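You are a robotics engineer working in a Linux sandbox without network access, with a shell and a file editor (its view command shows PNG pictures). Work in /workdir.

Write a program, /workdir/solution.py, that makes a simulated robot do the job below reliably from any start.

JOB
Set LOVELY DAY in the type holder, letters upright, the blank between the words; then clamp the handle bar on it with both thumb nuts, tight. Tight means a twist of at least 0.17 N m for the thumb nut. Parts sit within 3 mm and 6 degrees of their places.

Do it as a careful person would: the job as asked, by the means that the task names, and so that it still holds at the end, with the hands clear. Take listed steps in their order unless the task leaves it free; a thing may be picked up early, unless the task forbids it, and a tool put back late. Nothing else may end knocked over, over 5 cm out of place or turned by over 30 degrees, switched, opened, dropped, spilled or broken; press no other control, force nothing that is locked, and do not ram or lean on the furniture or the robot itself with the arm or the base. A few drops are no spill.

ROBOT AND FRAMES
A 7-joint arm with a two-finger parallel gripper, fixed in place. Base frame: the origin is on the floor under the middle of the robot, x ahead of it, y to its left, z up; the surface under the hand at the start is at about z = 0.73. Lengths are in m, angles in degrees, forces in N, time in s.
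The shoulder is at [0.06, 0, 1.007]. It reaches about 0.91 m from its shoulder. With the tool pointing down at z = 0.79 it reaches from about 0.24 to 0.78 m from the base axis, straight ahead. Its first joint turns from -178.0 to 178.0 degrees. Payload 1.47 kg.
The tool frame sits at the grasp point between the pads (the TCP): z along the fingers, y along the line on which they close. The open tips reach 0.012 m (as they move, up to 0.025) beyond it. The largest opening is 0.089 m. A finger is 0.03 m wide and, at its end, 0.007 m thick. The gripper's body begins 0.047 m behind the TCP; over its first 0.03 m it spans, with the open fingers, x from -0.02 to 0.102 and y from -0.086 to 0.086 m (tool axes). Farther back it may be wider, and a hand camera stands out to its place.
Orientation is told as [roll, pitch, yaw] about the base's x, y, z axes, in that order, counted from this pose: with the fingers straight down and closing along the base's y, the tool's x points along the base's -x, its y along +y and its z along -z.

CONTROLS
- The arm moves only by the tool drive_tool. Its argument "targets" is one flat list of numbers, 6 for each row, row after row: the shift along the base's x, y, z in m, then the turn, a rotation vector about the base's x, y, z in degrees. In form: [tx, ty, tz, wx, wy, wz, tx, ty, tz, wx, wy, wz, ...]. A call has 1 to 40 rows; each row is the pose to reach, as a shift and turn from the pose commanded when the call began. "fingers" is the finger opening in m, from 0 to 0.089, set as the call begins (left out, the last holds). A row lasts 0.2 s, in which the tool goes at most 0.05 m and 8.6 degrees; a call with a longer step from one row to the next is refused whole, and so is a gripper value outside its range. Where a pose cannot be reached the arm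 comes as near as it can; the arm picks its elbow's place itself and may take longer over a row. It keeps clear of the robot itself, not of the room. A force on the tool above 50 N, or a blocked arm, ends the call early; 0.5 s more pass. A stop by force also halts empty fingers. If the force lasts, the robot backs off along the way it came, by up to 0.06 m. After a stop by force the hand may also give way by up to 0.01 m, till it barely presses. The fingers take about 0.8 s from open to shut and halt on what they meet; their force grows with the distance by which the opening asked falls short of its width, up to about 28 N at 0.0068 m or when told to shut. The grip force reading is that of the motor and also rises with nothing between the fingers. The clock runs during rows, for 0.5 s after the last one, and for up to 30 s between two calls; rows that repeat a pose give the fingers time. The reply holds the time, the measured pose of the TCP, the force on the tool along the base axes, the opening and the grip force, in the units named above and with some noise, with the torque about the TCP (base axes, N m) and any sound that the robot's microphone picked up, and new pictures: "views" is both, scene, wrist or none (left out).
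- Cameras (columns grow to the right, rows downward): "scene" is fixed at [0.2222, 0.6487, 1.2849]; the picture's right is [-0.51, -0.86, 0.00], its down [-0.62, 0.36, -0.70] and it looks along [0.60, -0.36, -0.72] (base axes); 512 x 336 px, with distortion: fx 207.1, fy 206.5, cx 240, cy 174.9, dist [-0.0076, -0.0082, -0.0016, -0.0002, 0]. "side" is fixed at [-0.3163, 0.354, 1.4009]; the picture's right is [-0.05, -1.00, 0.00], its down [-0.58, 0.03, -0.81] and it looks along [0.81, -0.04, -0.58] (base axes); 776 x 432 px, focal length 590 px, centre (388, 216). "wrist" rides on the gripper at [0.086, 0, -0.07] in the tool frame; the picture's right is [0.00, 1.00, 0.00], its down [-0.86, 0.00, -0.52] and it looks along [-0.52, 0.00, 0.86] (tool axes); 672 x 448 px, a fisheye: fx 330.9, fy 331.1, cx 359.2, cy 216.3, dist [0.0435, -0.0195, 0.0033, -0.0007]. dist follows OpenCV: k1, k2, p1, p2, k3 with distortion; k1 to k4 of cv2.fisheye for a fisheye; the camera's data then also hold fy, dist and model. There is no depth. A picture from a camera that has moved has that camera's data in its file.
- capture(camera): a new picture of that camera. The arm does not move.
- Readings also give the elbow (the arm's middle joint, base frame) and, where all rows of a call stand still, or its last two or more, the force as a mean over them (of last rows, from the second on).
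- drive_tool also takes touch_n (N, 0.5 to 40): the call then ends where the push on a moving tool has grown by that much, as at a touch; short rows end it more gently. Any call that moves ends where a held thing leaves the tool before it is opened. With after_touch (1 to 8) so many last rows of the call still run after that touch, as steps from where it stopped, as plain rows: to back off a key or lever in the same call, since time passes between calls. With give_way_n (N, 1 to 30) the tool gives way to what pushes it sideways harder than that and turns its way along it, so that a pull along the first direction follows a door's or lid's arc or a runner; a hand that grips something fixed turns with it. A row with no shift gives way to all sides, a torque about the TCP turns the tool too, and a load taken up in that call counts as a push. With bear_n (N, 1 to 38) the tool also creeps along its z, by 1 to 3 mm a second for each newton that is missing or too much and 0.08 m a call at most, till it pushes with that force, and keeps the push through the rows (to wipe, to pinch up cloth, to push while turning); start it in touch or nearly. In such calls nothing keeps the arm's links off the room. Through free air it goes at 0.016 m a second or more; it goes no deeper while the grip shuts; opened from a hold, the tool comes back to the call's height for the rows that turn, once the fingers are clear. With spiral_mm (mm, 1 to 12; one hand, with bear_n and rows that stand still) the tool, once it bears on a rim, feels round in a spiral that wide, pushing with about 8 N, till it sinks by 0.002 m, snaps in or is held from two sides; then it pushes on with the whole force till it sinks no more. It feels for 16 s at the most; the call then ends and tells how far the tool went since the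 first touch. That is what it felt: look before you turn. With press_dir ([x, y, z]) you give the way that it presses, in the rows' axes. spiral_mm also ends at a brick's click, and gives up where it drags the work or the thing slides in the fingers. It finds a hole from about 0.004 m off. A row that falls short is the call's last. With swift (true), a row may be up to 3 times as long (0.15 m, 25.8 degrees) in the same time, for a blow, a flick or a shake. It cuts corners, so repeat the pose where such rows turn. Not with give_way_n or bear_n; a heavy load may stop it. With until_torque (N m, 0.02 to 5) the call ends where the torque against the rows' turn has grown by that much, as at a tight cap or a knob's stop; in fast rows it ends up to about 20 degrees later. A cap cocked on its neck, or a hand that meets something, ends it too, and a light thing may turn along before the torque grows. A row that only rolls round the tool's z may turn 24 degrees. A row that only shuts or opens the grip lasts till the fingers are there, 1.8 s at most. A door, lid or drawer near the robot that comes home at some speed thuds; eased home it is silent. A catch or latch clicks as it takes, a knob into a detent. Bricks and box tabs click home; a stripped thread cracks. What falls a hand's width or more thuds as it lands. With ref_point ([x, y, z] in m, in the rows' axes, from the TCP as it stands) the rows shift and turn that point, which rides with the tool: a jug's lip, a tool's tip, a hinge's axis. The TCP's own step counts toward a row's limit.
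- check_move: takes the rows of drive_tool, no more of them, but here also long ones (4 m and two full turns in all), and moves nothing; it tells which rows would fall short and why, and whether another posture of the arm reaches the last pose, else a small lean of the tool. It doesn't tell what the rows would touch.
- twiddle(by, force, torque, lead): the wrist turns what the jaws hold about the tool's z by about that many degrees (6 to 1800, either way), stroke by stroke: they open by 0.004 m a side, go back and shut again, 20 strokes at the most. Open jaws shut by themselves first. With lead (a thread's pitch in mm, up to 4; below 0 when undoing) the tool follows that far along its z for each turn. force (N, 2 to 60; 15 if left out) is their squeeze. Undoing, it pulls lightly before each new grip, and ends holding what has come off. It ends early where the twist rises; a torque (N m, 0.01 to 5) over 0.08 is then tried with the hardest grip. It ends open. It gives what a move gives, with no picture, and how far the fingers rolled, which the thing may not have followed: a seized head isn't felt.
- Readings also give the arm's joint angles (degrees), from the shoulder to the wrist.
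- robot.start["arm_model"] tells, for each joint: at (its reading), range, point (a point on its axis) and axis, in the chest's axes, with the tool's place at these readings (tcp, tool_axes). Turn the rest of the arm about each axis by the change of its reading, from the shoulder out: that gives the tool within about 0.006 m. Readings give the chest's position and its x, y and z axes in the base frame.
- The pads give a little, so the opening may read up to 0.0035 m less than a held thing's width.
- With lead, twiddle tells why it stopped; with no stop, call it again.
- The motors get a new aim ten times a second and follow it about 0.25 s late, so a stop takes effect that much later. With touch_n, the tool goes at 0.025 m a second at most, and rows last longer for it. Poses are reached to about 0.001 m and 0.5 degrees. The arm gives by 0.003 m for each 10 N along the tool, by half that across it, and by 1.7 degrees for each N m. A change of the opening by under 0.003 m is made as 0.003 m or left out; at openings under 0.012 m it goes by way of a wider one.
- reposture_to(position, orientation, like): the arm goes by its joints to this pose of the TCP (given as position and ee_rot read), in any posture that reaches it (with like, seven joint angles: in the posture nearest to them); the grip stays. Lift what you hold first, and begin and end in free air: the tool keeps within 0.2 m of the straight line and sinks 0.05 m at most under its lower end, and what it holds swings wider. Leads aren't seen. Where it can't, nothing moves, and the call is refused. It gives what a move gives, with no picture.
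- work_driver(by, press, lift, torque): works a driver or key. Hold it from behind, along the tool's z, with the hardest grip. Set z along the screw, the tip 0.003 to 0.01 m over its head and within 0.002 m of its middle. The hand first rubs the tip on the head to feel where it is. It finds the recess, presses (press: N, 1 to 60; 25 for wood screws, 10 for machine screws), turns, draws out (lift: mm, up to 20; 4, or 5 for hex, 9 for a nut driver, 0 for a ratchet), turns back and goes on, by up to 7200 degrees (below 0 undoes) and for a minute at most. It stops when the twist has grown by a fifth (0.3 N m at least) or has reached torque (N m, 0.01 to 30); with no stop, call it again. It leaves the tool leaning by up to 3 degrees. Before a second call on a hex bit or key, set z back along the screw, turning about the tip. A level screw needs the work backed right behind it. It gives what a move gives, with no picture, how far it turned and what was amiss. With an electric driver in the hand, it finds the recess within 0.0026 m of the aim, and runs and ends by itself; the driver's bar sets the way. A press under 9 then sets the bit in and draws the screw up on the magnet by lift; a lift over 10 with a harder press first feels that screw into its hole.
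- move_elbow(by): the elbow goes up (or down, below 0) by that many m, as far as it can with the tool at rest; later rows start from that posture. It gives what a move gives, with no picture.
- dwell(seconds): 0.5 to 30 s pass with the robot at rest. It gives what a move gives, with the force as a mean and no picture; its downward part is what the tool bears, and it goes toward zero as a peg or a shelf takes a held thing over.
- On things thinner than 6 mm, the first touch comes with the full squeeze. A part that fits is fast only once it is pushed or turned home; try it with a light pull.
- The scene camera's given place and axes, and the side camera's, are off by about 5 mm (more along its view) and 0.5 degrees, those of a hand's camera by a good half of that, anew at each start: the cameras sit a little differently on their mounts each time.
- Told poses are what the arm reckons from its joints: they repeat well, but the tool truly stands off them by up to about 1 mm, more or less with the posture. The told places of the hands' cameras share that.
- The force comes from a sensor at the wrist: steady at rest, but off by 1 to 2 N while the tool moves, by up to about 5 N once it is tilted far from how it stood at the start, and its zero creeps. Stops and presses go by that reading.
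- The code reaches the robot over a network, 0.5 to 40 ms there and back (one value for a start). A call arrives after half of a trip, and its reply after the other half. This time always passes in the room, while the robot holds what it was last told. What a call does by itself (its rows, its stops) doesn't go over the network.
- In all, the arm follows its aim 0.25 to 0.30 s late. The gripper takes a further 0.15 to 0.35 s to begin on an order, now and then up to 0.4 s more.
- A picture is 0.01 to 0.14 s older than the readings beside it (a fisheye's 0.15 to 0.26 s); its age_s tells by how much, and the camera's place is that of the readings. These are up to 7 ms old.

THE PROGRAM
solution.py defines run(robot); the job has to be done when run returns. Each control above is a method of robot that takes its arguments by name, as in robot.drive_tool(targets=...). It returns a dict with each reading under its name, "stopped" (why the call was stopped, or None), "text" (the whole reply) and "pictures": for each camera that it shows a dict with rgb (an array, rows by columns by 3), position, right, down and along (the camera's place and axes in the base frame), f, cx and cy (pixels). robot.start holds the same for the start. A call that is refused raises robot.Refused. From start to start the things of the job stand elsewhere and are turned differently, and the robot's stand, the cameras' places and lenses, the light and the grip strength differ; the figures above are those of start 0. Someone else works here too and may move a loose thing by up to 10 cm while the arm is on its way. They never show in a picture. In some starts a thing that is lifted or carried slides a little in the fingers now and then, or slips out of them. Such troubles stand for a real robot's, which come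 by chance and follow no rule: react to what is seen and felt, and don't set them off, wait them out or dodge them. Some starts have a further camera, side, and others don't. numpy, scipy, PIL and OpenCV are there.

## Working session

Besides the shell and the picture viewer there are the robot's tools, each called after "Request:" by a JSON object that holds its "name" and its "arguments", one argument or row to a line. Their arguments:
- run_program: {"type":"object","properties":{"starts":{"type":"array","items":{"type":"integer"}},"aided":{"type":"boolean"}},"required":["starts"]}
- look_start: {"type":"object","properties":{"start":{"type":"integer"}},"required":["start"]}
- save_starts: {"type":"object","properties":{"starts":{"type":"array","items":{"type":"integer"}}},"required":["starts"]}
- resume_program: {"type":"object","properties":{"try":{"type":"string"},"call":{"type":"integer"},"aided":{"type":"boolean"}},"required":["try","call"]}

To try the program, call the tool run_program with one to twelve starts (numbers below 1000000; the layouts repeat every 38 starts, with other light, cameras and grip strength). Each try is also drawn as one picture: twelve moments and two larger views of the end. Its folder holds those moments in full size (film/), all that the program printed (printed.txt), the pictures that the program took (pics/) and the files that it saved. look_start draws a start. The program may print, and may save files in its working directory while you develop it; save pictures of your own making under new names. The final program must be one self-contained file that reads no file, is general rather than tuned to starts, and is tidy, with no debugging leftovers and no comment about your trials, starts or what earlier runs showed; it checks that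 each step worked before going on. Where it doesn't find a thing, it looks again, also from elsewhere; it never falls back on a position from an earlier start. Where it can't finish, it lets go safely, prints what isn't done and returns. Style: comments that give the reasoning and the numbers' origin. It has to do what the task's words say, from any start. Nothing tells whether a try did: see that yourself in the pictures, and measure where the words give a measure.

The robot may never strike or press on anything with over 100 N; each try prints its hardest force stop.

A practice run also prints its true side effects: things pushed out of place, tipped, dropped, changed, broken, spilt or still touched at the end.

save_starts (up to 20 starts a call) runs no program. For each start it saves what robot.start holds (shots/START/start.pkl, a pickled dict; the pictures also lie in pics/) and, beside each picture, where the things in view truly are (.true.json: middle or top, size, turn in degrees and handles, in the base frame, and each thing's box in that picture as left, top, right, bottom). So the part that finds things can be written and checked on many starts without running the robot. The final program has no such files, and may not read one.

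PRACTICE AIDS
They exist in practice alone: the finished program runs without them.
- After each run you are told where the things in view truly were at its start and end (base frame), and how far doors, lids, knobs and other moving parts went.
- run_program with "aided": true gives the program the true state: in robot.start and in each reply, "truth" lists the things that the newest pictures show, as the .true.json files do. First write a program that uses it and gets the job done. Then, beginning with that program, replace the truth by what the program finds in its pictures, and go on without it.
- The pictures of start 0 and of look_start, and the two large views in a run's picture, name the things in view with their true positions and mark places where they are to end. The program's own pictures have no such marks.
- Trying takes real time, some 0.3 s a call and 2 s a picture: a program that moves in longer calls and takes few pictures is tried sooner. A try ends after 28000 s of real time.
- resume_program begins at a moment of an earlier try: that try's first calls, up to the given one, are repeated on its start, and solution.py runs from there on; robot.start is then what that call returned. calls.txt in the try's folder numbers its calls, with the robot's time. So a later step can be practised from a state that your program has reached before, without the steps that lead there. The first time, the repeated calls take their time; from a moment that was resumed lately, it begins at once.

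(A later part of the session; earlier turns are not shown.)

Request:
{"name": "run_program", "arguments": {
  "starts": [152,168,169,170,171,174,176,178,179,180,183,184],
  "aided": true
}}

```text
start 152: the program ran to its end; ended at 1098 s after 497 calls; force stops 0; side effects: none; picture: runs/043_start152/film.png
truly, at the start (base frame, m): type holder middle [0.574, 0.483, 0.756], turned 140.0 degrees; letter block middle [0.413, 0.355, 0.747], turned -124.0 degrees; letter block middle [0.212, 0.412, 0.747], turned 81.0 degrees; letter block middle [0.505, 0.211, 0.747], turned -73.0 degrees; blank block middle [0.318, 0.277, 0.745], turned 30.0 degrees; letter block middle [0.519, 0.314, 0.747], turned 82.0 degrees; letter block middle [0.398, 0.6, 0.747], turned 88.0 degrees; letter block middle [0.481, 0.284, 0.747], turned -37.0 degrees; letter block middle [0.48, 0.345, 0.747], turned 113.0 degrees; letter block middle [0.251, 0.368, 0.747], turned -81.0 degrees; letter block middle [0.241, 0.594, 0.747], turned 40.0 degrees; handle bar middle [0.564, 0.398, 0.757], turned -45.0 degrees; thumb nut middle [0.74, 0.194, 0.738], turned -135.0 degrees; thumb nut middle [0.607, 0.282, 0.738], turned 85.0 degrees; type rest middle [0.302, 0.497, 0.739], turned -45.0 degrees
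truly, at the end (base frame, m): type holder middle [0.568, 0.472, 0.756], turned 136.0 degrees; letter block middle [0.618, 0.424, 0.748], turned -43.0 degrees; letter block middle [0.212, 0.412, 0.747], turned 81.0 degrees; letter block middle [0.546, 0.493, 0.748], turned -44.0 degrees; blank block middle [0.59, 0.452, 0.749], turned 136.0 degrees; letter block middle [0.503, 0.535, 0.748], turned -44.0 degrees; letter block middle [0.604, 0.438, 0.748], turned -44.0 degrees; letter block middle [0.517, 0.521, 0.748], turned -44.0 degrees; letter block middle [0.575, 0.466, 0.748], turned -44.0 degrees; letter block middle [0.532, 0.507, 0.748], turned -44.0 degrees; letter block middle [0.561, 0.479, 0.748], turned -44.0 degrees; handle bar middle [0.564, 0.398, 0.757], turned -45.0 degrees; thumb nut middle [0.74, 0.194, 0.738], turned -135.0 degrees; thumb nut middle [0.608, 0.283, 0.738], turned 84.0 degrees; nut block middle [0.638, 0.161, 0.741], turned -45.0 degrees; type rest middle [0.302, 0.497, 0.739], turned -45.0 degrees
truly, parts that move: light switch rocker turns from -7 (shut) to 7 (open) degrees: 7 at the start, 7 to 7 on the way, 7 at the end
Looking again: the letter block has not settled in its place.
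Looking again: the held thing left the tool.
Looking again: the blank block is not in the fingers.
Looking again: the held thing left the tool.
Looking again: the letter block is not where it should be.
Looking again: the letter block has not settled in its place.
Not done: setting the type, laying the handle bar on it, starting the thumb nuts, tightening them.

start 168: the program ran to its end; ended at 1014 s after 597 calls; force stops 0; side effects: none; picture: runs/043_start168/film.png
truly, at the start (base frame, m): type holder middle [0.359, 0.339, 0.756], turned -93.0 degrees; letter block middle [0.181, 0.429, 0.747], turned 137.0 degrees; letter block middle [0.294, 0.679, 0.747], turned -38.0 degrees; letter block middle [0.452, 0.447, 0.747], turned 156.0 degrees; blank block middle [0.417, 0.613, 0.745], turned 126.0 degrees; letter block middle [0.07, 0.504, 0.747], turned 18.0 degrees; letter block middle [0.107, 0.573, 0.747], turned -28.0 degrees; letter block middle [0.199, 0.398, 0.747], turned 137.0 degrees; letter block middle [0.525, 0.525, 0.747], turned -100.0 degrees; letter block middle [0.414, 0.491, 0.747], turned -120.0 degrees; letter block middle [0.573, 0.514, 0.747], turned -124.0 degrees; handle bar middle [0.543, 0.425, 0.757], turned -45.0 degrees; thumb nut middle [0.616, 0.465, 0.738], turned -34.0 degrees; thumb nut middle [0.533, 0.129, 0.738], turned -106.0 degrees; nut block middle [0.603, 0.196, 0.741], turned -45.0 degrees
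truly, at the end (base frame, m): type holder middle [0.356, 0.338, 0.756], turned -94.0 degrees; letter block middle [0.352, 0.267, 0.748], turned -94.0 degrees; letter block middle [0.356, 0.327, 0.748], turned -93.0 degrees; letter block middle [0.358, 0.367, 0.748], turned -94.0 degrees; blank block middle [0.354, 0.308, 0.749], turned -94.0 degrees; letter block middle [0.362, 0.427, 0.748], turned -94.0 degrees; letter block middle [0.353, 0.288, 0.748], turned -94.0 degrees; letter block middle [0.361, 0.407, 0.748], turned -94.0 degrees; letter block middle [0.351, 0.248, 0.748], turned -94.0 degrees; letter block middle [0.359, 0.387, 0.748], turned -94.0 degrees; letter block middle [0.357, 0.347, 0.748], turned -94.0 degrees; handle bar middle [0.357, 0.338, 0.792], turned -94.0 degrees; thumb nut middle [0.349, 0.22, 0.781], turned 31.0 degrees; thumb nut middle [0.364, 0.455, 0.781], turned 122.0 degrees; type rest middle [0.267, 0.532, 0.739], turned -45.0 degrees; nut block middle [0.603, 0.196, 0.741], turned -45.0 degrees
truly, parts that move: light switch rocker turns from -7 (shut) to 7 (open) degrees: 7 at the start, 7 to 7 on the way, 7 at the end
Looking again: the held thing left the tool.
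Looking again: the letter block is not in the fingers.
Done: the type is set and clamped.

start 169: the program ran to its end; ended at 829 s after 525 calls; force stops 0; side effects: none; picture: runs/043_start169/film.png
truly, at the start (base frame, m): type holder middle [0.552, 0.137, 0.756], turned -172.0 degrees; letter block middle [0.261, 0.313, 0.747], turned -48.0 degrees; letter block middle [0.398, 0.216, 0.747], turned 142.0 degrees; letter block middle [0.468, 0.508, 0.747], turned 117.0 degrees; blank block middle [0.429, 0.275, 0.745], turned 45.0 degrees; letter block middle [0.343, 0.22, 0.747], turned -150.0 degrees; letter block middle [0.296, 0.545, 0.747], turned 141.0 degrees; letter block middle [0.188, 0.383, 0.747], turned 57.0 degrees; letter block middle [0.471, 0.326, 0.747], turned 108.0 degrees; letter block middle [0.317, 0.271, 0.747], turned 81.0 degrees; letter block middle [0.489, 0.258, 0.747], turned 36.0 degrees; handle bar middle [0.654, 0.332, 0.757], turned -32.0 degrees; thumb nut middle [0.771, 0.183, 0.738], turned -68.0 degrees; thumb nut middle [0.69, 0.006, 0.738], turned -22.0 degrees; type rest middle [0.373, 0.426, 0.739], turned -45.0 degrees; nut block middle [0.709, 0.09, 0.741], turned -45.0 degrees
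truly, at the end (base frame, m): type holder middle [0.55, 0.14, 0.756], turned -172.0 degrees; letter block middle [0.62, 0.15, 0.748], turned 8.0 degrees; letter block middle [0.639, 0.153, 0.748], turned 8.0 degrees; letter block middle [0.52, 0.136, 0.748], turned 8.0 degrees; blank block middle [0.58, 0.144, 0.749], turned 8.0 degrees; letter block middle [0.54, 0.139, 0.748], turned 8.0 degrees; letter block middle [0.6, 0.147, 0.748], turned 8.0 degrees; letter block middle [0.481, 0.13, 0.748], turned 8.0 degrees; letter block middle [0.56, 0.141, 0.748], turned 8.0 degrees; letter block middle [0.5, 0.133, 0.748], turned 8.0 degrees; letter block middle [0.461, 0.127, 0.748], turned 8.0 degrees; handle bar middle [0.551, 0.14, 0.792], turned -172.0 degrees; thumb nut middle [0.667, 0.156, 0.781], turned -96.0 degrees; thumb nut middle [0.433, 0.123, 0.781], turned 168.0 degrees; nut block middle [0.709, 0.09, 0.741], turned -45.0 degrees; type rest middle [0.373, 0.426, 0.739], turned -45.0 degrees
truly, parts that move: light switch rocker turns from -7 (shut) to 7 (open) degrees: 7 at the start, 7 to 7 on the way, 7 at the end
Looking again: the held thing left the tool.
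Done: the type is set and clamped.

start 170: the program ran to its end; ended at 764 s after 492 calls; force stops 0; side effects: none; picture: runs/043_start170/film.png
truly, at the start (base frame, m): type holder middle [0.521, 0.223, 0.756], turned -48.0 degrees; letter block middle [0.286, 0.244, 0.747], turned -122.0 degrees; letter block middle [0.364, 0.183, 0.747], turned -15.0 degrees; letter block middle [0.215, 0.44, 0.747], turned 42.0 degrees; blank block middle [0.381, 0.232, 0.745], turned -153.0 degrees; letter block middle [0.513, 0.082, 0.747], turned -120.0 degrees; letter block middle [0.484, 0.137, 0.747], turned 139.0 degrees; letter block middle [0.614, 0.369, 0.747], turned -13.0 degrees; letter block middle [0.701, 0.243, 0.747], turned -24.0 degrees; letter block middle [0.442, 0.508, 0.747], turned 4.0 degrees; letter block middle [0.443, 0.166, 0.747], turned -162.0 degrees; handle bar middle [0.595, 0.249, 0.757], turned -46.0 degrees; thumb nut middle [0.744, 0.15, 0.738], turned -50.0 degrees; thumb nut middle [0.506, 0.016, 0.738], turned 25.0 degrees; nut block middle [0.674, 0.055, 0.741], turned -45.0 degrees
truly, at the end (base frame, m): type holder middle [0.521, 0.221, 0.756], turned -48.0 degrees; letter block middle [0.568, 0.169, 0.748], turned -48.0 degrees; letter block middle [0.528, 0.214, 0.748], turned -48.0 degrees; letter block middle [0.502, 0.244, 0.748], turned -48.0 degrees; blank block middle [0.542, 0.199, 0.749], turned -48.0 degrees; letter block middle [0.461, 0.288, 0.748], turned -48.0 degrees; letter block middle [0.555, 0.184, 0.748], turned -48.0 degrees; letter block middle [0.475, 0.273, 0.748], turned -48.0 degrees; letter block middle [0.581, 0.154, 0.748], turned -48.0 degrees; letter block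 middle [0.488, 0.258, 0.748], turned -48.0 degrees; letter block middle [0.515, 0.229, 0.748], turned -48.0 degrees; handle bar middle [0.521, 0.222, 0.792], turned -48.0 degrees; thumb nut middle [0.443, 0.309, 0.781], turned -59.0 degrees; thumb nut middle [0.6, 0.133, 0.781], turned 76.0 degrees; type rest middle [0.338, 0.391, 0.739], turned -45.0 degrees; nut block middle [0.674, 0.055, 0.741], turned -45.0 degrees
Done: the type is set and clamped.

start 171: the program ran to its end; ended at 1015 s after 631 calls; force stops 0; side effects: none; picture: runs/043_start171/film.png
truly, at the start (base frame, m): type holder middle [0.539, 0.25, 0.756], turned -42.0 degrees; letter block middle [0.566, 0.441, 0.747], turned -27.0 degrees; letter block middle [0.5, 0.552, 0.747], turned -68.0 degrees; letter block middle [0.6, 0.293, 0.747], turned 17.0 degrees; blank block middle [0.257, 0.355, 0.745], turned 24.0 degrees; letter block middle [0.519, 0.387, 0.747], turned -34.0 degrees; letter block middle [0.493, 0.104, 0.747], turned -67.0 degrees; letter block middle [0.543, 0.159, 0.747], turned -53.0 degrees; letter block middle [0.645, 0.38, 0.747], turned 71.0 degrees; letter block middle [0.645, 0.271, 0.747], turned 143.0 degrees; letter block middle [0.349, 0.228, 0.747], turned 107.0 degrees; handle bar middle [0.75, 0.227, 0.757], turned 135.0 degrees; thumb nut middle [0.416, 0.234, 0.738], turned -10.0 degrees; thumb nut middle [0.568, 0.093, 0.738], turned -51.0 degrees
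truly, at the end (base frame, m): type holder middle [0.538, 0.248, 0.756], turned -43.0 degrees; letter block middle [0.59, 0.2, 0.748], turned -42.0 degrees; letter block middle [0.604, 0.187, 0.748], turned -43.0 degrees; letter block middle [0.516, 0.268, 0.748], turned -43.0 degrees; blank block middle [0.56, 0.227, 0.749], turned -43.0 degrees; letter block middle [0.472, 0.309, 0.748], turned -43.0 degrees; letter block middle [0.575, 0.214, 0.748], turned -43.0 degrees; letter block middle [0.487, 0.295, 0.748], turned -43.0 degrees; letter block middle [0.545, 0.241, 0.748], turned -43.0 degrees; letter block middle [0.502, 0.281, 0.748], turned -43.0 degrees; letter block middle [0.531, 0.254, 0.748], turned -43.0 degrees; handle bar middle [0.539, 0.248, 0.792], turned -43.0 degrees; thumb nut middle [0.625, 0.168, 0.781], turned 37.0 degrees; thumb nut middle [0.452, 0.328, 0.781], turned -65.0 degrees; type rest middle [0.373, 0.426, 0.739], turned -45.0 degrees; nut block middle [0.709, 0.09, 0.741], turned -45.0 degrees
truly, parts that move: light switch rocker turns from -7 (shut) to 7 (open) degrees: 7 at the start, 7 to 7 on the way, 7 at the end
Looking again: the held thing left the tool.
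Done: the type is set and clamped.

start 174: the program ran to its end; ended at 769 s after 488 calls; force stops 0; side effects: none; picture: runs/043_start174/film.png
truly, at the start (base frame, m): type holder middle [0.573, 0.069, 0.756], turned -159.0 degrees; letter block middle [0.509, 0.404, 0.747], turned -46.0 degrees; letter block middle [0.484, 0.484, 0.747], turned -1.0 degrees; letter block middle [0.561, 0.397, 0.747], turned -51.0 degrees; blank block middle [0.447, 0.187, 0.745], turned -100.0 degrees; letter block middle [0.504, 0.158, 0.747], turned -119.0 degrees; letter block middle [0.538, 0.239, 0.747], turned 71.0 degrees; letter block middle [0.516, 0.311, 0.747], turned 173.0 degrees; letter block middle [0.485, 0.248, 0.747], turned -32.0 degrees; letter block middle [0.428, 0.243, 0.747], turned 34.0 degrees; letter block middle [0.445, 0.463, 0.747], turned 67.0 degrees; handle bar middle [0.644, 0.246, 0.757], turned -44.0 degrees; thumb nut middle [0.764, 0.11, 0.738], turned 126.0 degrees; thumb nut middle [0.706, -0.093, 0.738], turned 158.0 degrees; type rest middle [0.373, 0.355, 0.739], turned -45.0 degrees; nut block middle [0.709, 0.019, 0.741], turned -45.0 degrees
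truly, at the end (base frame, m): type holder middle [0.571, 0.071, 0.756], turned -160.0 degrees; letter block middle [0.505, 0.046, 0.748], turned -160.0 degrees; letter block middle [0.487, 0.039, 0.748], turned -160.0 degrees; letter block middle [0.599, 0.082, 0.748], turned -160.0 degrees; blank block middle [0.543, 0.06, 0.749], turned 20.0 degrees; letter block middle [0.655, 0.102, 0.748], turned -159.0 degrees; letter block middle [0.524, 0.054, 0.748], turned -160.0 degrees; letter block middle [0.636, 0.095, 0.748], turned -159.0 degrees; letter block middle [0.561, 0.068, 0.748], turned -160.0 degrees; letter block middle [0.618, 0.088, 0.748], turned -160.0 degrees; letter block middle [0.58, 0.075, 0.748], turned -159.0 degrees; handle bar middle [0.571, 0.07, 0.792], turned -160.0 degrees; thumb nut middle [0.461, 0.03, 0.781], turned -111.0 degrees; thumb nut middle [0.682, 0.112, 0.781], turned -110.0 degrees; nut block middle [0.709, 0.019, 0.741], turned -45.0 degrees; type rest middle [0.373, 0.355, 0.739], turned -45.0 degrees
Done: the type is set and clamped.

start 176: the program ran to its end; ended at 974 s after 608 calls; force stops 0; side effects: none; picture: runs/043_start176/film.png
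truly, at the start (base frame, m): type holder middle [0.399, -0.146, 0.756], turned -21.0 degrees; letter block middle [0.628, -0.117, 0.747], turned 78.0 degrees; letter block middle [0.339, 0.062, 0.747], turned 43.0 degrees; letter block middle [0.336, -0.043, 0.747], turned -178.0 degrees; blank block middle [0.316, 0.163, 0.745], turned -120.0 degrees; letter block middle [0.653, -0.038, 0.747], turned 152.0 degrees; letter block middle [0.577, 0.27, 0.747], turned 129.0 degrees; letter block middle [0.446, -0.273, 0.747], turned 41.0 degrees; letter block middle [0.507, 0.016, 0.747], turned 170.0 degrees; letter block middle [0.639, 0.246, 0.747], turned -54.0 degrees; letter block middle [0.402, -0.007, 0.747], turned -170.0 degrees; handle bar middle [0.575, -0.095, 0.757], turned -90.0 degrees; thumb nut middle [0.443, -0.36, 0.738], turned 50.0 degrees; thumb nut middle [0.59, -0.304, 0.738], turned -159.0 degrees; nut block middle [0.361, -0.366, 0.741], turned -114.0 degrees; light switch rocker middle [0.686, -0.55, 1.143], turned to 7.0 degrees (shut -7.0, open 7.0)
truly, at the end (base frame, m): type holder middle [0.397, -0.148, 0.756], turned -21.0 degrees; letter block middle [0.462, -0.173, 0.748], turned -21.0 degrees; letter block middle [0.406, -0.151, 0.748], turned -21.0 degrees; letter block middle [0.369, -0.137, 0.748], turned -21.0 degrees; blank block middle [0.425, -0.159, 0.749], turned 159.0 degrees; letter block middle [0.388, -0.144, 0.748], turned -22.0 degrees; letter block middle [0.444, -0.166, 0.748], turned -21.0 degrees; letter block middle [0.332, -0.122, 0.748], turned -21.0 degrees; letter block middle [0.481, -0.18, 0.748], turned -21.0 degrees; letter block middle [0.351, -0.129, 0.748], turned -21.0 degrees; letter block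 middle [0.313, -0.115, 0.748], turned -22.0 degrees; handle bar middle [0.398, -0.147, 0.792], turned -21.0 degrees; thumb nut middle [0.507, -0.191, 0.781], turned -21.0 degrees; thumb nut middle [0.288, -0.105, 0.781], turned 160.0 degrees; nut block middle [0.361, -0.366, 0.741], turned -114.0 degrees; type rest middle [0.465, 0.138, 0.739], turned -90.0 degrees
truly, parts that move: light switch rocker turns from -7 (shut) to 7 (open) degrees: 7 at the start, 7 to 7 on the way, 7 at the end
Looking again: the thumb nut is not in the fingers.
Done: the type is set and clamped.

start 178: the program ran to its end; ended at 784 s after 469 calls; force stops 0; side effects: none; picture: runs/043_start178/film.png
truly, at the start (base frame, m): type holder middle [0.547, 0.063, 0.756], turned -43.0 degrees; letter block middle [0.604, 0.307, 0.747], turned -33.0 degrees; letter block middle [0.422, 0.602, 0.747], turned -164.0 degrees; letter block middle [0.642, 0.416, 0.747], turned -138.0 degrees; blank block middle [0.365, 0.241, 0.745], turned 66.0 degrees; letter block middle [0.211, 0.454, 0.747], turned 78.0 degrees; letter block middle [0.604, 0.445, 0.747], turned 103.0 degrees; letter block middle [0.504, 0.369, 0.747], turned 17.0 degrees; letter block middle [0.507, 0.506, 0.747], turned 19.0 degrees; letter block middle [0.413, 0.267, 0.747], turned 107.0 degrees; letter block middle [0.218, 0.369, 0.747], turned -106.0 degrees; handle bar middle [0.571, 0.198, 0.757], turned 129.0 degrees; thumb nut middle [0.733, 0.185, 0.738], turned -132.0 degrees; thumb nut middle [0.767, 0.261, 0.738], turned -154.0 degrees; nut block middle [0.709, 0.09, 0.741], turned -45.0 degrees
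truly, at the end (base frame, m): type holder middle [0.547, 0.063, 0.756], turned -44.0 degrees; letter block middle [0.598, 0.015, 0.748], turned -44.0 degrees; letter block middle [0.555, 0.056, 0.748], turned -43.0 degrees; letter block middle [0.526, 0.084, 0.748], turned -44.0 degrees; blank block middle [0.569, 0.042, 0.749], turned 136.0 degrees; letter block middle [0.54, 0.07, 0.748], turned -44.0 degrees; letter block middle [0.583, 0.029, 0.748], turned -44.0 degrees; letter block middle [0.497, 0.112, 0.748], turned -44.0 degrees; letter block middle [0.612, 0.001, 0.748], turned -44.0 degrees; letter block middle [0.511, 0.098, 0.748], turned -44.0 degrees; letter block middle [0.482, 0.125, 0.748], turned -44.0 degrees; handle bar middle [0.548, 0.063, 0.792], turned -44.0 degrees; thumb nut middle [0.462, 0.145, 0.781], turned 85.0 degrees; thumb nut middle [0.633, -0.019, 0.781], turned -164.0 degrees; nut block middle [0.709, 0.09, 0.741], turned -45.0 degrees; type rest middle [0.373, 0.426, 0.739], turned -45.0 degrees
truly, parts that move: light switch rocker turns from -7 (shut) to 7 (open) degrees: 7 at the start, 7 to 7 on the way, 7 at the end
Done: the type is set and clamped.

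start 179: the program ran to its end; ended at 821 s after 512 calls; force stops 0; side effects: none; picture: runs/043_start179/film.png
truly, at the start (base frame, m): type holder middle [0.384, 0.22, 0.756], turned 144.0 degrees; letter block middle [0.198, 0.366, 0.747], turned -6.0 degrees; letter block middle [0.283, 0.676, 0.747], turned -106.0 degrees; letter block middle [0.238, 0.331, 0.747], turned 133.0 degrees; blank block middle [0.435, 0.575, 0.745], turned 81.0 degrees; letter block middle [0.206, 0.595, 0.747], turned -74.0 degrees; letter block middle [0.507, 0.225, 0.747], turned -166.0 degrees; letter block middle [0.439, 0.306, 0.747], turned -108.0 degrees; letter block middle [0.489, 0.477, 0.747], turned -49.0 degrees; letter block middle [0.472, 0.417, 0.747], turned 89.0 degrees; letter block middle [0.369, 0.376, 0.747], turned -86.0 degrees; handle bar middle [0.602, 0.351, 0.757], turned -176.0 degrees; thumb nut middle [0.532, 0.086, 0.738], turned -88.0 degrees; thumb nut middle [0.549, 0.174, 0.738], turned -33.0 degrees; type rest middle [0.302, 0.497, 0.739], turned -45.0 degrees; nut block middle [0.638, 0.161, 0.741], turned -45.0 degrees
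truly, at the end (base frame, m): type holder middle [0.382, 0.219, 0.756], turned 143.0 degrees; letter block middle [0.438, 0.177, 0.748], turned -38.0 degrees; letter block middle [0.454, 0.165, 0.748], turned -37.0 degrees; letter block middle [0.358, 0.237, 0.748], turned -37.0 degrees; blank block middle [0.406, 0.201, 0.749], turned 143.0 degrees; letter block middle [0.311, 0.273, 0.748], turned -38.0 degrees; letter block middle [0.422, 0.189, 0.748], turned -37.0 degrees; letter block middle [0.327, 0.261, 0.748], turned -38.0 degrees; letter block middle [0.39, 0.213, 0.748], turned -37.0 degrees; letter block middle [0.342, 0.249, 0.748], turned -37.0 degrees; letter block middle [0.374, 0.225, 0.748], turned -37.0 degrees; handle bar middle [0.383, 0.22, 0.792], turned -37.0 degrees; thumb nut middle [0.476, 0.148, 0.781], turned 60.0 degrees; thumb nut middle [0.289, 0.291, 0.781], turned 122.0 degrees; type rest middle [0.302, 0.497, 0.739], turned -45.0 degrees; nut block middle [0.638, 0.161, 0.741], turned -45.0 degrees
truly, parts that move: light switch rocker turns from -7 (shut) to 7 (open) degrees: 7 at the start, 7 to 7 on the way, 7 at the end
Done: the type is set and clamped.

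start 180: the program ran to its end; ended at 898 s after 551 calls; force stops 0; side effects: none; picture: runs/043_start180/film.png
truly, at the start (base frame, m): type holder middle [0.458, -0.107, 0.756], turned -90.0 degrees; letter block middle [0.301, -0.073, 0.747], turned 37.0 degrees; letter block middle [0.64, 0.228, 0.747], turned 144.0 degrees; letter block middle [0.363, 0.076, 0.747], turned 70.0 degrees; blank block middle [0.343, 0.31, 0.745], turned -29.0 degrees; letter block middle [0.415, 0.308, 0.747], turned -14.0 degrees; letter block middle [0.307, -0.121, 0.747], turned 136.0 degrees; letter block middle [0.643, 0.014, 0.747], turned -40.0 degrees; letter block middle [0.358, -0.065, 0.747], turned 19.0 degrees; letter block middle [0.492, 0.313, 0.747], turned -108.0 degrees; letter block middle [0.525, -0.013, 0.747], turned 6.0 degrees; handle bar middle [0.589, -0.02, 0.757], turned 96.0 degrees; thumb nut middle [0.579, -0.339, 0.738], turned 172.0 degrees; thumb nut middle [0.535, -0.223, 0.738], turned -145.0 degrees; type rest middle [0.465, 0.188, 0.739], turned -90.0 degrees
truly, at the end (base frame, m): type holder middle [0.455, -0.109, 0.756], turned -92.0 degrees; letter block middle [0.453, -0.179, 0.748], turned -92.0 degrees; letter block middle [0.452, -0.199, 0.748], turned -92.0 degrees; letter block middle [0.456, -0.079, 0.748], turned -92.0 degrees; blank block middle [0.454, -0.139, 0.749], turned 89.0 degrees; letter block middle [0.458, -0.019, 0.748], turned -92.0 degrees; letter block middle [0.454, -0.159, 0.748], turned -91.0 degrees; letter block middle [0.457, -0.039, 0.748], turned -92.0 degrees; letter block middle [0.455, -0.119, 0.748], turned -91.0 degrees; letter block middle [0.456, -0.059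, 0.748], turned -92.0 degrees; letter block middle [0.455, -0.099, 0.748], turned -92.0 degrees; handle bar middle [0.456, -0.108, 0.792], turned 88.0 degrees; thumb nut middle [0.458, 0.009, 0.781], turned -140.0 degrees; thumb nut middle [0.452, -0.227, 0.781], turned -135.0 degrees; type rest middle [0.465, 0.188, 0.739], turned -90.0 degrees; nut block middle [0.465, -0.287, 0.741], turned -90.0 degrees
truly, parts that move: light switch rocker turns from -7 (shut) to 7 (open) degrees: 7 at the start, 7 to 7 on the way, 7 at the end
Looking again: the letter block has not settled in its place.
Done: the type is set and clamped.

start 183: the program ran to its end; ended at 781 s after 480 calls; force stops 0; side effects: none; picture: runs/043_start183/film.png
truly, at the start (base frame, m): type holder middle [0.475, 0.317, 0.756], turned -57.0 degrees; letter block middle [0.332, 0.732, 0.747], turned -122.0 degrees; letter block middle [0.231, 0.69, 0.747], turned 140.0 degrees; letter block middle [0.479, 0.451, 0.747], turned 67.0 degrees; blank block middle [0.327, 0.632, 0.745], turned 55.0 degrees; letter block middle [0.433, 0.496, 0.747], turned -97.0 degrees; letter block middle [0.162, 0.65, 0.747], turned 30.0 degrees; letter block middle [0.316, 0.403, 0.747], turned -56.0 degrees; letter block middle [0.522, 0.537, 0.747], turned 174.0 degrees; letter block middle [0.415, 0.62, 0.747], turned 167.0 degrees; letter block middle [0.481, 0.512, 0.747], turned -39.0 degrees; handle bar middle [0.695, 0.321, 0.757], turned 123.0 degrees; thumb nut middle [0.384, 0.254, 0.738], turned 116.0 degrees; thumb nut middle [0.449, 0.142, 0.738], turned -55.0 degrees; type rest middle [0.267, 0.532, 0.739], turned -45.0 degrees; nut block middle [0.603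, 0.196, 0.741], turned -45.0 degrees
truly, at the end (base frame, m): type holder middle [0.473, 0.315, 0.756], turned -58.0 degrees; letter block middle [0.509, 0.256, 0.748], turned -58.0 degrees; letter block middle [0.478, 0.306, 0.748], turned -58.0 degrees; letter block middle [0.457, 0.34, 0.748], turned -58.0 degrees; blank block middle [0.489, 0.289, 0.749], turned -58.0 degrees; letter block middle [0.425, 0.391, 0.748], turned -58.0 degrees; letter block middle [0.499, 0.272, 0.748], turned -59.0 degrees; letter block middle [0.435, 0.374, 0.748], turned -58.0 degrees; letter block middle [0.52, 0.238, 0.748], turned -58.0 degrees; letter block middle [0.446, 0.357, 0.748], turned -58.0 degrees; letter block middle [0.468, 0.323, 0.748], turned -57.0 degrees; handle bar middle [0.473, 0.315, 0.792], turned -58.0 degrees; thumb nut middle [0.535, 0.215, 0.781], turned 113.0 degrees; thumb nut middle [0.41, 0.415, 0.781], turned -171.0 degrees; type rest middle [0.267, 0.532, 0.739], turned -45.0 degrees; nut block middle [0.603, 0.196, 0.741], turned -45.0 degrees
truly, parts that move: light switch rocker turns from -7 (shut) to 7 (open) degrees: 7 at the start, 7 to 7 on the way, 7 at the end
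Done: the type is set and clamped.

start 184: the program ran to its end; ended at 1422 s after 773 calls; force stops 0; side effects: none; picture: runs/043_start184/film.png
truly, at the start (base frame, m): type holder middle [0.523, 0.119, 0.756], turned -140.0 degrees; letter block middle [0.344, 0.199, 0.747], turned 48.0 degrees; letter block middle [0.139, 0.406, 0.747], turned -143.0 degrees; letter block middle [0.412, 0.536, 0.747], turned 3.0 degrees; blank block middle [0.196, 0.41, 0.745], turned 175.0 degrees; letter block middle [0.441, 0.292, 0.747], turned 106.0 degrees; letter block middle [0.327, 0.576, 0.747], turned 151.0 degrees; letter block middle [0.638, 0.375, 0.747], turned -161.0 degrees; letter block middle [0.447, 0.166, 0.747], turned -157.0 degrees; letter block middle [0.479, 0.255, 0.747], turned 100.0 degrees; letter block middle [0.379, 0.143, 0.747], turned -48.0 degrees; handle bar middle [0.595, 0.332, 0.757], turned -53.0 degrees; thumb nut middle [0.745, 0.112, 0.738], turned 125.0 degrees; thumb nut middle [0.549, 0.05, 0.738], turned 126.0 degrees; type rest middle [0.338, 0.391, 0.739], turned -45.0 degrees; tall trunk card middle [-0.16, 0.643, 0.843], turned -45.0 degrees
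truly, at the end (base frame, m): type holder middle [0.523, 0.119, 0.756], turned -141.0 degrees; letter block middle [0.469, 0.075, 0.748], turned -141.0 degrees; letter block middle [0.453, 0.062, 0.748], turned -141.0 degrees; letter block middle [0.546, 0.138, 0.748], turned -141.0 degrees; blank block middle [0.5, 0.1, 0.749], turned 39.0 degrees; letter block middle [0.53, 0.125, 0.748], turned -141.0 degrees; letter block middle [0.484, 0.088, 0.748], turned -141.0 degrees; letter block middle [0.577, 0.163, 0.748], turned -141.0 degrees; letter block middle [0.516, 0.113, 0.748], turned -141.0 degrees; letter block middle [0.562, 0.151, 0.748], turned -141.0 degrees; letter block middle [0.593, 0.176, 0.748], turned -141.0 degrees; handle bar middle [0.524, 0.119, 0.792], turned -141.0 degrees; thumb nut middle [0.614, 0.194, 0.781], turned 137.0 degrees; thumb nut middle [0.432, 0.044, 0.781], turned 61.0 degrees; nut block middle [0.674, 0.055, 0.741], turned -45.0 degrees; type rest middle [0.338, 0.391, 0.739], turned -45.0 degrees
truly, parts that move: light switch rocker turns from -7 (shut) to 7 (open) degrees: 7 at the start, 7 to 7 on the way, 7 at the end
Looking again: the arm was blocked (hand on something outside).
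Looking again: the arm was blocked.
Looking again: the held thing left the tool.
Looking again: the arm was blocked.
Looking again: the arm was blocked (hand on something outside).
Done: the type is set and clamped.
```

```bash
cd /workdir; grep -n -B7 -A1 "LET GO" runs/043_start184/trace.txt | cut -c1-220; grep -n "SHORT\|SOUND" runs/043_start184/trace.txt | cut -c1-200 | head
```

```text
6-   96    refit holder m 0.57 d [ 0.1 -0.7  0.0] r [ 0.0  0.0 -0.1] ERR [ 0.1 -0.9  0.0] yaw -0 tilt 0/0
7-  100    lower short 0.9 xy [-0.0 -0.1] tilt 0 [-0.9  0.1  2.2] 
8-  100    eased -0.1 up 0 xy [-0.0 -0.1] [-0.9  0.1  2.2] grip 27.9
9-  103    refit L m 0.97 d [-0.2  0.2  0.0] r [0.0 0.0 0.0] ERR [ 0.1 -1.0 -0.2] yaw -0 tilt 0/0
10-  103 PICK O [636.8 374.4 746.7] tilt 24 grip [ 4.5 -0.0 32.6] w 20
11-  111    refit O m 0.88 d [0.8 1.0 0.0] r [0.0 0.0 0.1] ERR [-0.4  0.4 -0.3] yaw 0 tilt 0/0
12-  114    lower short 0.3 xy [ 0.2 -0.0] tilt 24 [-0.2 -0.1  0.0] 
13:  122 LET GO 0.02 the arm was blocked (hand on something outside); the commanded pose is now the measured one | the arm was blocked (hand on something outside)
14-  185 SURVEY 15 holder rest block bar Y Y L V D E A L O nut nut _
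15-  185 PICK O [637.2 374.9 746.7] tilt 24 grip [ 4.7 -0.0 36.1] w 20
16-  225    refit O m 0.88 d [-0.1  0.9  0.0] r [0.0 0.0 0.2] ERR [ 0.1  0.7 -0.3] yaw -0 tilt 0/0
17-  228    lower short -0.5 xy [-0.6  0.4] tilt 24 [-0.2 -0.1 -0.1] 
18:  236 LET GO 0.02 the arm was blocked; the commanded pose is now the measured one | the arm was blocked
19-  302 SURVEY 15 holder rest block bar Y Y ? V E D O A L nut nut _
--
23-  336 PARK [ 651.6 -121.3  746.8]
24-  344    held ? ERR [ 0.5 -0.8 -1.2] yaw -0 tilt 1/0 toolx [-0.5  0.9 -0.0]
25-  347    lower short -0.2 xy [-0.3  0.1] tilt 0 [-0.5  0.3  0.5] 
26-  358    refit ? m 0.61 d [-0.7  0.2  0.0] r [0.0 0.0 1.7] ERR [-0.1 -0.1 -0.2] yaw 2 tilt 0/0
27-  358 PICK L [ 650.8 -121.2  746.8] tilt 0 grip [-0.0  0.0 30.8] w 20
28-  362    refit L m 0.99 d [-0.6 -0.3  0.0] r [0.0 0.0 0.2] ERR [-0.8 -0.4 -0.2] yaw -0 tilt 0/0
29-  365    lower short -0.4 xy [-0.1 -0.6] tilt 0 [-0.3  0.3  0.2] 
30:  370 LET GO 0.0 the held thing left the tool; the commanded pose is now the measured one | the held thing left the tool
31-  420 SURVEY 15 holder rest block bar Y Y V D E O L A nut nut ?~ _
--
43-  503    refit holder m 0.57 d [-0.1 -0.4  0.0] r [ 0.0  0.0 -0.1] ERR [-0.0 -0.6  0.0] yaw -0 tilt 0/0
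44-  506    lower short 0.6 xy [-0.0  0.3] tilt 0 [-1.2 -0.1  2.5] 
45-  506    eased -0.4 up 0 xy [-0.0  0.3] [-1.2 -0.1  2.5] grip 27.3
46-  509    refit L m 0.97 d [ 0.1 -0.1  0.0] r [0.0 0.0 0.0] ERR [ 0.2 -1.0 -0.2] yaw -0 tilt 0/0
47-  509 PICK O [636.4 374.7 746.7] tilt 24 grip [-1.5  0.0 32.6] w 20
48-  517    refit O m 0.89 d [0.5 1.3 0.0] r [0.0 0.0 0.1] ERR [-0.1  1.0 -0.3] yaw 0 tilt 0/0
49-  520    lower short 0.4 xy [ 0.1 -0.0] tilt 24 [-0.3  0.3  0.4] 
50:  528 LET GO 0.02 the arm was blocked; the commanded pose is now the measured one | the arm was blocked
51-  595 SURVEY 15 holder rest block bar Y Y L V E L D A O nut nut _
52-  595 PICK O [636.0 375.1 746.7] tilt 24 grip [ 4.7  0.0 36.1] w 20
53-  636    refit O m 0.90 d [0.4 1.4 0.0] r [0.0 0.0 0.1] ERR [ 0.4  0.5 -0.3] yaw 0 tilt 0/0
54-  639    lower short 0.1 xy [-0.1 -0.4] tilt 24 [-0.5  0.4  0.0] 
55:  647 LET GO 0.02 the arm was blocked (hand on something outside); the commanded pose is now the measured one | the arm was blocked (hand on something outside)
56-  713 SURVEY 15 holder rest block bar Y Y L V E D L O A nut nut _
73:  802    SHORT [-0.5  0.3 -4.2] [-0.1  0.0 -0.0] {} [ 18.7  20.1  -2.2 116.8   1.3  43.0 155.5] []
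107:  895    SHORT [-0.7  0.1 -4.6] [-0.1  0.1  0.1] {} [ 16.4   8.9  -4.0 132.8   1.2  38.5 151.4] []
117:  926    SHORT [-0.7  0.6 -4.3] [0.0 0.0 0.0] {} [ 17.6   5.8  -6.3 137.1   1.4  36.8 150.0] []
```

```bash
cd /workdir; grep -B9 -A1 "LET GO" runs/043_start180/trace.txt runs/043_start176/trace.txt -h | cut -c1-220; echo; grep -v "refit holder\|   held" runs/043_start152/trace.txt | cut -c1-150
```

```text
  287    lower short -0.5 xy [-0.7 -0.1] tilt 12 [ 0.0  0.7 -0.1] 
  297    held Y ERR [-0.4  1.8 -0.5] yaw 0 tilt 0/0 toolx [ 0.0 -1.0 -0.2]
  297    refit holder m 0.74 d [-0.1 -0.0  0.0] r [0.0 0.0 0.0] ERR [-0.0 -0.5 -0.0] yaw 0 tilt 0/0
  300    lower short 16.0 xy [-0.3  1.1] tilt 12 [-0.9  0.8  0.3] stopped in row 2: the force on the tool 
  302    PRESS (8,) {} sank 0.1 [-2.9  3.8  8.0] 
  320    PRESS (8,) {'spiral_mm': 4} sank 15.2 [-0.5  0.9  6.9] 
  321    eased -0.3 up 0 xy [-6.7  2.0] [ 1.0 -8.0  3.8] grip 28.4
  324    SHORT [-1.7  7.2 -5.4] [0.5 0.7 0.4] {} [-32.5  11.0   1.2 128.7  14.0  47.1  50.2] []
  325    refit Y m 0.97 d [-5.5  0.2  0.0] r [0.0 0.0 0.0] ERR [ 0.1  0.8 -0.3] yaw 2 tilt 0/0
  325 LET GO 0.0279 None | the letter block has not settled in its place
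  374 SURVEY 15 holder rest block bar Y L V O Y D E A L _ nut nut
--
  364    lower short -0.1 xy [0.0 0.9] tilt 12 [0.0 0.7 0.2] 
  372    held nut ERR [ 0.3 -0.5  0.3] yaw 0 tilt 1/0 toolx [ 0.9 -0.4 -0.2]
  372    refit holder m 0.54 d [-0.3 -0.4  0.0] r [0.0 0.0 0.0] ERR [-1.2 -0.2  0.0] yaw -0 tilt 0/0
  374    lower short 0.0 xy [-0.3  0.2] tilt 12 [0.4 1.0 0.1] 
  376    lower short 2.3 xy [ 0.4 -0.3] tilt 12 [ 0.9  0.6 -0.1] stopped in row 5: the force on the tool 
  379    refit nut m 0.63 d [ 0.2 -0.0  0.0] r [0.0 0.0 0.0] ERR [-0.8  0.3 -0.0] yaw 0 tilt 0/0
  379 PICK nut [ 442.0 -360.0  738.5] tilt 0 grip [ 0.0  0.0 22.5] w 24
  384    refit nut m 0.78 d [ 0.4 -0.2  0.0] r [0.0 0.0 0.0] ERR [-0.6 -0.2  0.5] yaw 0 tilt 0/0
  388    lower short 0.2 xy [-0.0 -0.1] tilt 0 [0.2 0.8 0.5] 
  390 LET GO 0.0 None | the thumb nut is not in the fingers
  443 SURVEY 15 holder rest block bar V Y A O ? ? E ? nut nut

   56 SURVEY 15 holder rest block bar L L O Y D V E Y A nut nut _
   56 PICK L [518.3 315.2 746.7] tilt 36 grip [ 9.8  0.0 36.9] w 16
   94    refit L m 0.96 d [ 0.2 -0.3  0.0] r [0.0 0.0 0.3] ERR [-0.5  0.9 -0.3] yaw 0 tilt 0/0
   96    lower short -0.3 xy [-0.5 -0.3] tilt 36 [-0.4 -0.7  1.2] 
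  111    lower short 15.6 xy [0.3 0.3] tilt 36 [ 0.4 -0.6 -0.3] stopped in row 2: the force on the tool 
  113    PRESS (8,) {} sank 15.2 [-0.0 -1.2  2.6] 
  114    eased -0.6 up 0 xy [-0.4  0.3] [-1.1 -3.2  6.6] grip 28.1
  117    SHORT [ 0.4 -1.1 -5.7] [-0.2  0.1  0.4] {} [  40.5   37.4    7.0  105.3  -35.8    2.0 -149.7] []
  118    refit L m 0.85 d [-0.8  0.1  0.0] r [0.0 0.0 0.0] ERR [-1.0  0.3 -0.2] yaw 1 tilt 0/0
  118 PICK O [480.1 285.0 746.7] tilt 12 grip [-3.9  0.0 32.5] w 16
  128    refit O m 0.97 d [ 0.2 -0.5  0.0] r [ 0.0  0.0 -0.2] ERR [-0.7  0.5 -0.3] yaw -0 tilt 0/0
  131    lower short -0.1 xy [ 0.2 -0.2] tilt 12 [0.3 0.0 0.3] 
  143    lower short 3.0 xy [ 0.9 -0.4] tilt 12 [ 0.7 -0.1  0.6] stopped in row 2: the force on the tool 
  145    PRESS (8,) {} sank 0.1 [-1.2 -3.4  6.9] 
  153    PRESS (8,) {'spiral_mm': 4} sank 3.6 [ 0.1 -1.9  7.4] stopped in row 7: it sank and bears agai
  154    eased 10.1 up 12 xy [-1.8 -4.8] [-1.6 -2.9  0.0] grip 28.0
  157    refit O m 0.94 d [-1.3 -3.5  0.0] r [0.0 0.0 0.0] ERR [-0.8  0.8 -0.2] yaw -1 tilt 0/0
  157 LET GO 0.0239 None | the letter block has not settled in its place
  210 SURVEY 15 holder rest block bar Y L O E D Y V A L nut nut _
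  210 PICK V [250.0 368.1 746.7] tilt 12 grip [-3.9  0.0 32.5] w 16
  248    refit V m 0.97 d [-0.2 -0.0  0.0] r [0.0 0.0 0.2] ERR [-1.2  0.1 -0.3] yaw -0 tilt 0/0
  250    lower short 0.0 xy [-0.4 -0.0] tilt 12 [0.1 0.6 0.1] 
  264    lower short 2.8 xy [-0.1 -0.3] tilt 12 [0.5 0.1 0.2] stopped in row 2: the force on the tool 
  264    eased 14.3 up 12 xy [-0.1 -0.3] [0.5 0.1 0.2] grip 28.3
  268    refit V m 0.96 d [-0.6 -0.4  0.0] r [0.0 0.0 0.0] ERR [-1.5 -0.2 -0.2] yaw -1 tilt 0/0
  268 PICK E [504.9 211.5 746.7] tilt 12 grip [-3.9 -0.0 32.5] w 16
  280    refit E m 0.95 d [-0.5 -0.2  0.0] r [ 0.0  0.0 -0.4] ERR [-0.6  0.2 -0.3] yaw -0 tilt 0/0
  282    lower short -0.2 xy [-0.3 -0.2] tilt 12 [0.3 0.7 0.1] 
  298    lower short -0.1 xy [-0.3 -0.2] tilt 12 [0.6 0.3 0.2] 
  298    eased 11.4 up 12 xy [-0.3 -0.2] [0.6 0.3 0.2] grip 27.9
  301    refit E m 0.95 d [-0.1 -0.4  0.0] r [0.0 0.0 0.0] ERR [-0.6  0.1 -0.2] yaw 0 tilt 0/0
  301 PICK L [240.0 594.6 746.7] tilt 12 grip [-3.9 -0.0 32.5] w 16
  307    refit L m 0.98 d [ 0.2 -0.0  0.0] r [ 0.0  0.0 -0.2] ERR [-0.8  0.6 -0.3] yaw 0 tilt 0/0
  310    lower short 0.1 xy [ 0.1 -0.0] tilt 12 [0.1 0.1 0.7] 
  321    lower short -0.1 xy [ 0.2 -0.3] tilt 12 [0.3 0.3 0.2] 
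  321    eased 11.4 up 12 xy [ 0.2 -0.3] [0.3 0.3 0.2] grip 27.8
  324    refit L m 0.97 d [-0.2 -0.7  0.0] r [0.0 0.0 0.0] ERR [-1.4 -0.1 -0.2] yaw 0 tilt 0/0
  324 PICK Y [479.6 345.2 746.7] tilt 12 grip [-3.9  0.0 32.5] w 16
  333    refit Y m 0.98 d [-0.1  0.1  0.0] r [ 0.0  0.0 -0.1] ERR [-0.5  0.3 -0.3] yaw -0 tilt 0/0
  336    lower short -0.4 xy [0.1 0.2] tilt 12 [-0.1  0.2  0.2] 
  349    lower short 0.1 xy [0.1 0.0] tilt 12 [ 0.2 -0.3  0.8] stopped in row 2: the force on the tool 
  349    eased 11.6 up 12 xy [0.1 0.0] [ 0.2 -0.3  0.8] grip 27.9
  352    refit Y m 0.97 d [ 0.2 -0.3  0.0] r [0.0 0.0 0.0] ERR [-0.9 -0.2 -0.2] yaw -1 tilt 0/0
  352 PICK _ [317.4 277.6 745.1] tilt 12 grip [-4.6  0.0 30.8] w 16
  360    refit _ m 0.51 d [0.2 0.2 0.0] r [0.0 0.0 1.4] ERR [-0.4  0.8  0.1] yaw 1 tilt 0/0
  363    lower short -0.2 xy [-0.2  0.1] tilt 12 [-0.1  0.3  0.8] 
  367    SOUND heard: thud
  367 LET GO 0.0 the held thing left the tool; the commanded pose is now the measured one | the held thing left the tool
  422 SURVEY 15 holder rest block bar Y L L V O D Y E nut nut ?~ _~
  422 PICK ? [426.0 376.1 737.9] tilt 0 grip [-3.0  0.0 22.0] w 20
  458    refit ? m 0.57 d [-0.3  0.1  0.0] r [ 0.0 -0.0  1.4] ERR [-1.3  1.2 -0.1] yaw 1 tilt 90/90
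  461    lower short 0.2 xy [-0.1 -0.2] tilt 0 [-0.1  0.5  0.3] 
  464 PARK [337.9 261.6 738.0]
  472    lower short 2.2 xy [0.1 0.2] tilt 0 [-0.2  0.2  0.8] stopped in row 2: the force on the tool 
  484    refit ? m 0.55 d [-0.6  0.0  0.0] r [ 0.0 -0.0 -0.3] ERR [-0.7  0.6  0.0] yaw -0 tilt 90/90
  484 PICK ? [337.3 261.6 738.0] tilt 36 grip [ 1.1  0.0 32.3] w 20
  494    refit ? m 0.64 d [1.1 0.2 0.0] r [-0.0  0.0  0.0] ERR [0.4 0.8 0.0] yaw -0 tilt 90/90
  497    lower short 0.1 xy [-0.5  0.2] tilt 36 [ 0.6  1.1 -0.5] 
  500 PARK [337.9 261.6 746.8]
  511    lower short 0.7 xy [-0.2 -0.6] tilt 54 [0.1 0.5 0.6] stopped in row 2: the force on the tool 
  528    refit ? m 0.55 d [-0.6 -0.1  0.0] r [ 0.0  0.0 -2.4] ERR [-0.7  0.4 -0.2] yaw -2 tilt 0/0
  528 PICK _ [474.3 287.8 737.8] tilt 36 grip [ 0.3 -0.0 29.3] w 20
  538    refit _ m 0.58 d [-0.4  0.6  0.0] r [ 0.0 -0.0 -0.2] ERR [-1.0  1.4 -0.2] yaw 33 tilt 90/90
  542    lower short 0.1 xy [-0.5 -0.1] tilt 36 [ 0.3  0.6 -0.1] 
  543 LET GO 0.0 None | the blank block is not in the fingers
  592 SURVEY 15 holder rest block bar Y L L V D O Y E A nut nut _~
  592 PICK _ [506.6 333.3 737.8] tilt 0 grip [ 0.0  0.0 22.0] w 20
  628    refit _ m 0.59 d [ 0.1 -0.3  0.0] r [ 0.0 -0.0  1.2] ERR [-1.2  1.0 -0.2] yaw 0 tilt 90/90
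  632    lower short 0.4 xy [-0.2  0.1] tilt 0 [0.1 0.3 0.3] 
  635 PARK [465.2 261.6 738.0]
  642    lower short 0.6 xy [-0.1  0.4] tilt 0 [0.4 0.6 0.7] stopped in row 2: the force on the tool 
  654    refit _ m 0.57 d [-0.2  0.4  0.0] r [-0.0  0.0  0.0] ERR [-1.0  1.0  0.0] yaw 0 tilt 90/90
  654 PICK _ [465.0 262.0 738.0] tilt 45 grip [-4.1  0.0 30.3] w 20
  675    refit _ m 0.72 d [-0.3  1.0  0.0] r [ 0.0  0.0 -0.2] ERR [-1.3  1.9  0.0] yaw -0 tilt 90/90
  678    lower short 0.2 xy [0.1 0.1] tilt 45 [ 1.2  1.2 -0.4] 
  681 PARK [465.2 261.6 745.0]
  693    lower short 1.8 xy [ 0.0 -0.1] tilt 45 [-0.2  1.0  0.4] stopped in row 2: the force on the tool 
  707    refit _ m 0.51 d [-0.6  0.2  0.0] r [0.0 0.0 0.3] ERR [-0.4  0.8  0.0] yaw 0 tilt 0/0
  707 PICK _ [464.6 261.8 745.0] tilt 24 grip [ 8.6  0.0 31.8] w 16
  712    refit _ m 0.51 d [0.5 0.3 0.0] r [0.0 0.0 0.3] ERR [0.1 1.1 0.0] yaw 1 tilt 0/0
  715    lower short -0.6 xy [-0.3 -0.2] tilt 24 [-0.2  0.2  1.2] 
  721    SOUND heard: thud
  721 LET GO 0.0 the held thing left the tool; the commanded pose is now the measured one | the held thing left the tool
  768 SURVEY 15 holder rest block bar Y D L V L O Y A E nut nut _~
  768 PICK _ [618.5 204.0 740.0] tilt 12 grip [-1.8  0.0 28.9] w 16
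  803    refit _ m 0.57 d [0.4 0.3 0.0] r [-0.0 -0.0  1.6] ERR [-0.1  1.3 -0.0] yaw -1 tilt 90/90
  807    lower short -0.6 xy [-0.1  0.1] tilt 12 [ 0.7  0.7 -0.1] 
  810 PARK [465.2 261.6 740.0]
  816    lower short 1.0 xy [ 0.7 -0.3] tilt 12 [1.1 0.9 0.5] stopped in row 2: the force on the tool 
  830    refit _ m 0.60 d [ 0.6 -0.2  0.0] r [ 0.0 -0.0 -0.6] ERR [-0.2  0.4  0.0] yaw -1 tilt 90/90
  830 PICK _ [465.8 261.4 740.0] tilt 36 grip [ 1.8  0.0 32.9] w 16
  842    refit _ m 0.53 d [-0.3 -0.1  0.0] r [ 0.0 -0.0  0.4] ERR [-0.4  0.3  0.0] yaw -0 tilt 90/90
  845    lower short 0.3 xy [-0.1 -0.3] tilt 36 [0.0 0.2 0.9] 
  848 PARK [465.2 219.2 745.0]
  859    lower short 1.1 xy [-0.0 -0.2] tilt 54 [ 0.1 -1.0  2.4] stopped in row 2: the force on the tool 
  872    refit _ m 0.54 d [-0.3 -0.2  0.0] r [ 0.0  0.0 -2.2] ERR [-1.1  0.9  0.0] yaw -2 tilt 0/0
  872 PICK _ [464.9 218.9 745.0] tilt 24 grip [ 8.6 -0.0 31.8] w 16
  878    refit _ m 0.51 d [0.4 0.2 0.0] r [0.0 0.0 2.5] ERR [-0.7  1.1  0.0] yaw 0 tilt 0/0
  881    lower short -0.2 xy [-0.1  0.2] tilt 24 [ 0.4 -0.6  1.2] 
  893    lower short 0.2 xy [-0.1 -0.5] tilt 24 [1.9 0.1 0.3] 
  893    eased 11.7 up 12 xy [-0.1 -0.5] [1.9 0.1 0.3] grip 27.8
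  896    refit _ m 0.60 d [-0.5 -1.5  0.0] r [0.0 0.0 0.0] ERR [-1.8 -0.1  0.5] yaw 0 tilt 0/0
  896 PICK D [397.3 600.8 746.7] tilt 12 grip [ 8.3  0.0 32.0] w 20
  905    refit D m 0.97 d [-0.0 -0.5  0.0] r [0.0 0.0 0.1] ERR [-0.7  0.3 -0.3] yaw 0 tilt 0/0
  907    lower short 0.5 xy [0.0 0.4] tilt 12 [0.7 0.6 0.3] 
  910 PARK [ 62.1 579.7 746.8]
  919    lower short 0.8 xy [ 0.3 -0.2] tilt 12 [0.3 1.2 1.5] 
  931    refit D m 0.94 d [ 0.2 -0.4  0.0] r [ 0.0  0.0 -0.2] ERR [-0.8  0.3 -0.2] yaw -0 tilt 0/0
  931 PICK D [ 62.2 579.3 746.8] tilt 12 grip [-3.9  0.0 32.5] w 16
  940    refit D m 0.97 d [-0.3  0.0  0.0] r [0.0 0.0 0.1] ERR [-1.1  0.3 -0.2] yaw -0 tilt 0/0
  942    lower short -0.7 xy [ 0.0 -0.1] tilt 12 [ 0.8  0.9 -0.1] 
  957    lower short 3.9 xy [ 0.2 -0.1] tilt 12 [0.3 0.3 0.5] stopped in row 2: the force on the tool 
  959    PRESS (8,) {} sank 0.1 [-3.2 -2.9  7.2] 
  974    PRESS (8,) {'spiral_mm': 4} sank 7.8 [ 1.0 -0.2  7.9] stopped in row 7: it sank and bears agai
  975    eased 7.5 up 12 xy [ -5.3 -11.6] [ 1.7  0.8 -1.2] grip 27.2
  978    refit D m 0.32 d [ 3.4 -0.2  0.0] r [0.0 0.0 0.0] ERR [ 7.4 10.5 -0.2] yaw 2 tilt 0/0
  978 LET GO 0.0239 None | the letter block is not where it should be
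 1032 SURVEY 15 holder rest block bar Y L L V O Y D A E _ nut nut
 1032 PICK A [336.8 261.1 746.7] tilt 12 grip [ 8.1 -0.0 32.5] w 16
 1067    refit A m 0.96 d [0.5 0.4 0.0] r [0.0 0.0 0.2] ERR [-0.7  0.5 -0.3] yaw -0 tilt 0/0
 1070    lower short -0.2 xy [-0.6  0.3] tilt 12 [0.4 0.2 0.8] 
 1082    lower short 3.1 xy [ 1.0 -0.7] tilt 12 [0.9 0.4 0.5] stopped in row 2: the force on the tool 
 1084    PRESS (8,) {} sank -0.1 [-1.4 -2.9  7.1] 
 1092    PRESS (8,) {'spiral_mm': 4} sank 3.4 [ 1.1 -1.5  7.7] stopped in row 7: it sank and bears agai
 1093    eased 11.3 up 12 xy [-2.8 -5.8] [ 1.0 -1.5 -0.8] grip 27.9
 1096    refit A m 0.96 d [-2.1 -4.5  0.0] r [0.0 0.0 0.0] ERR [-0.4  0.7 -0.2] yaw 0 tilt 0/0
 1096 LET GO 0.0319 None | the letter block has not settled in its place
```

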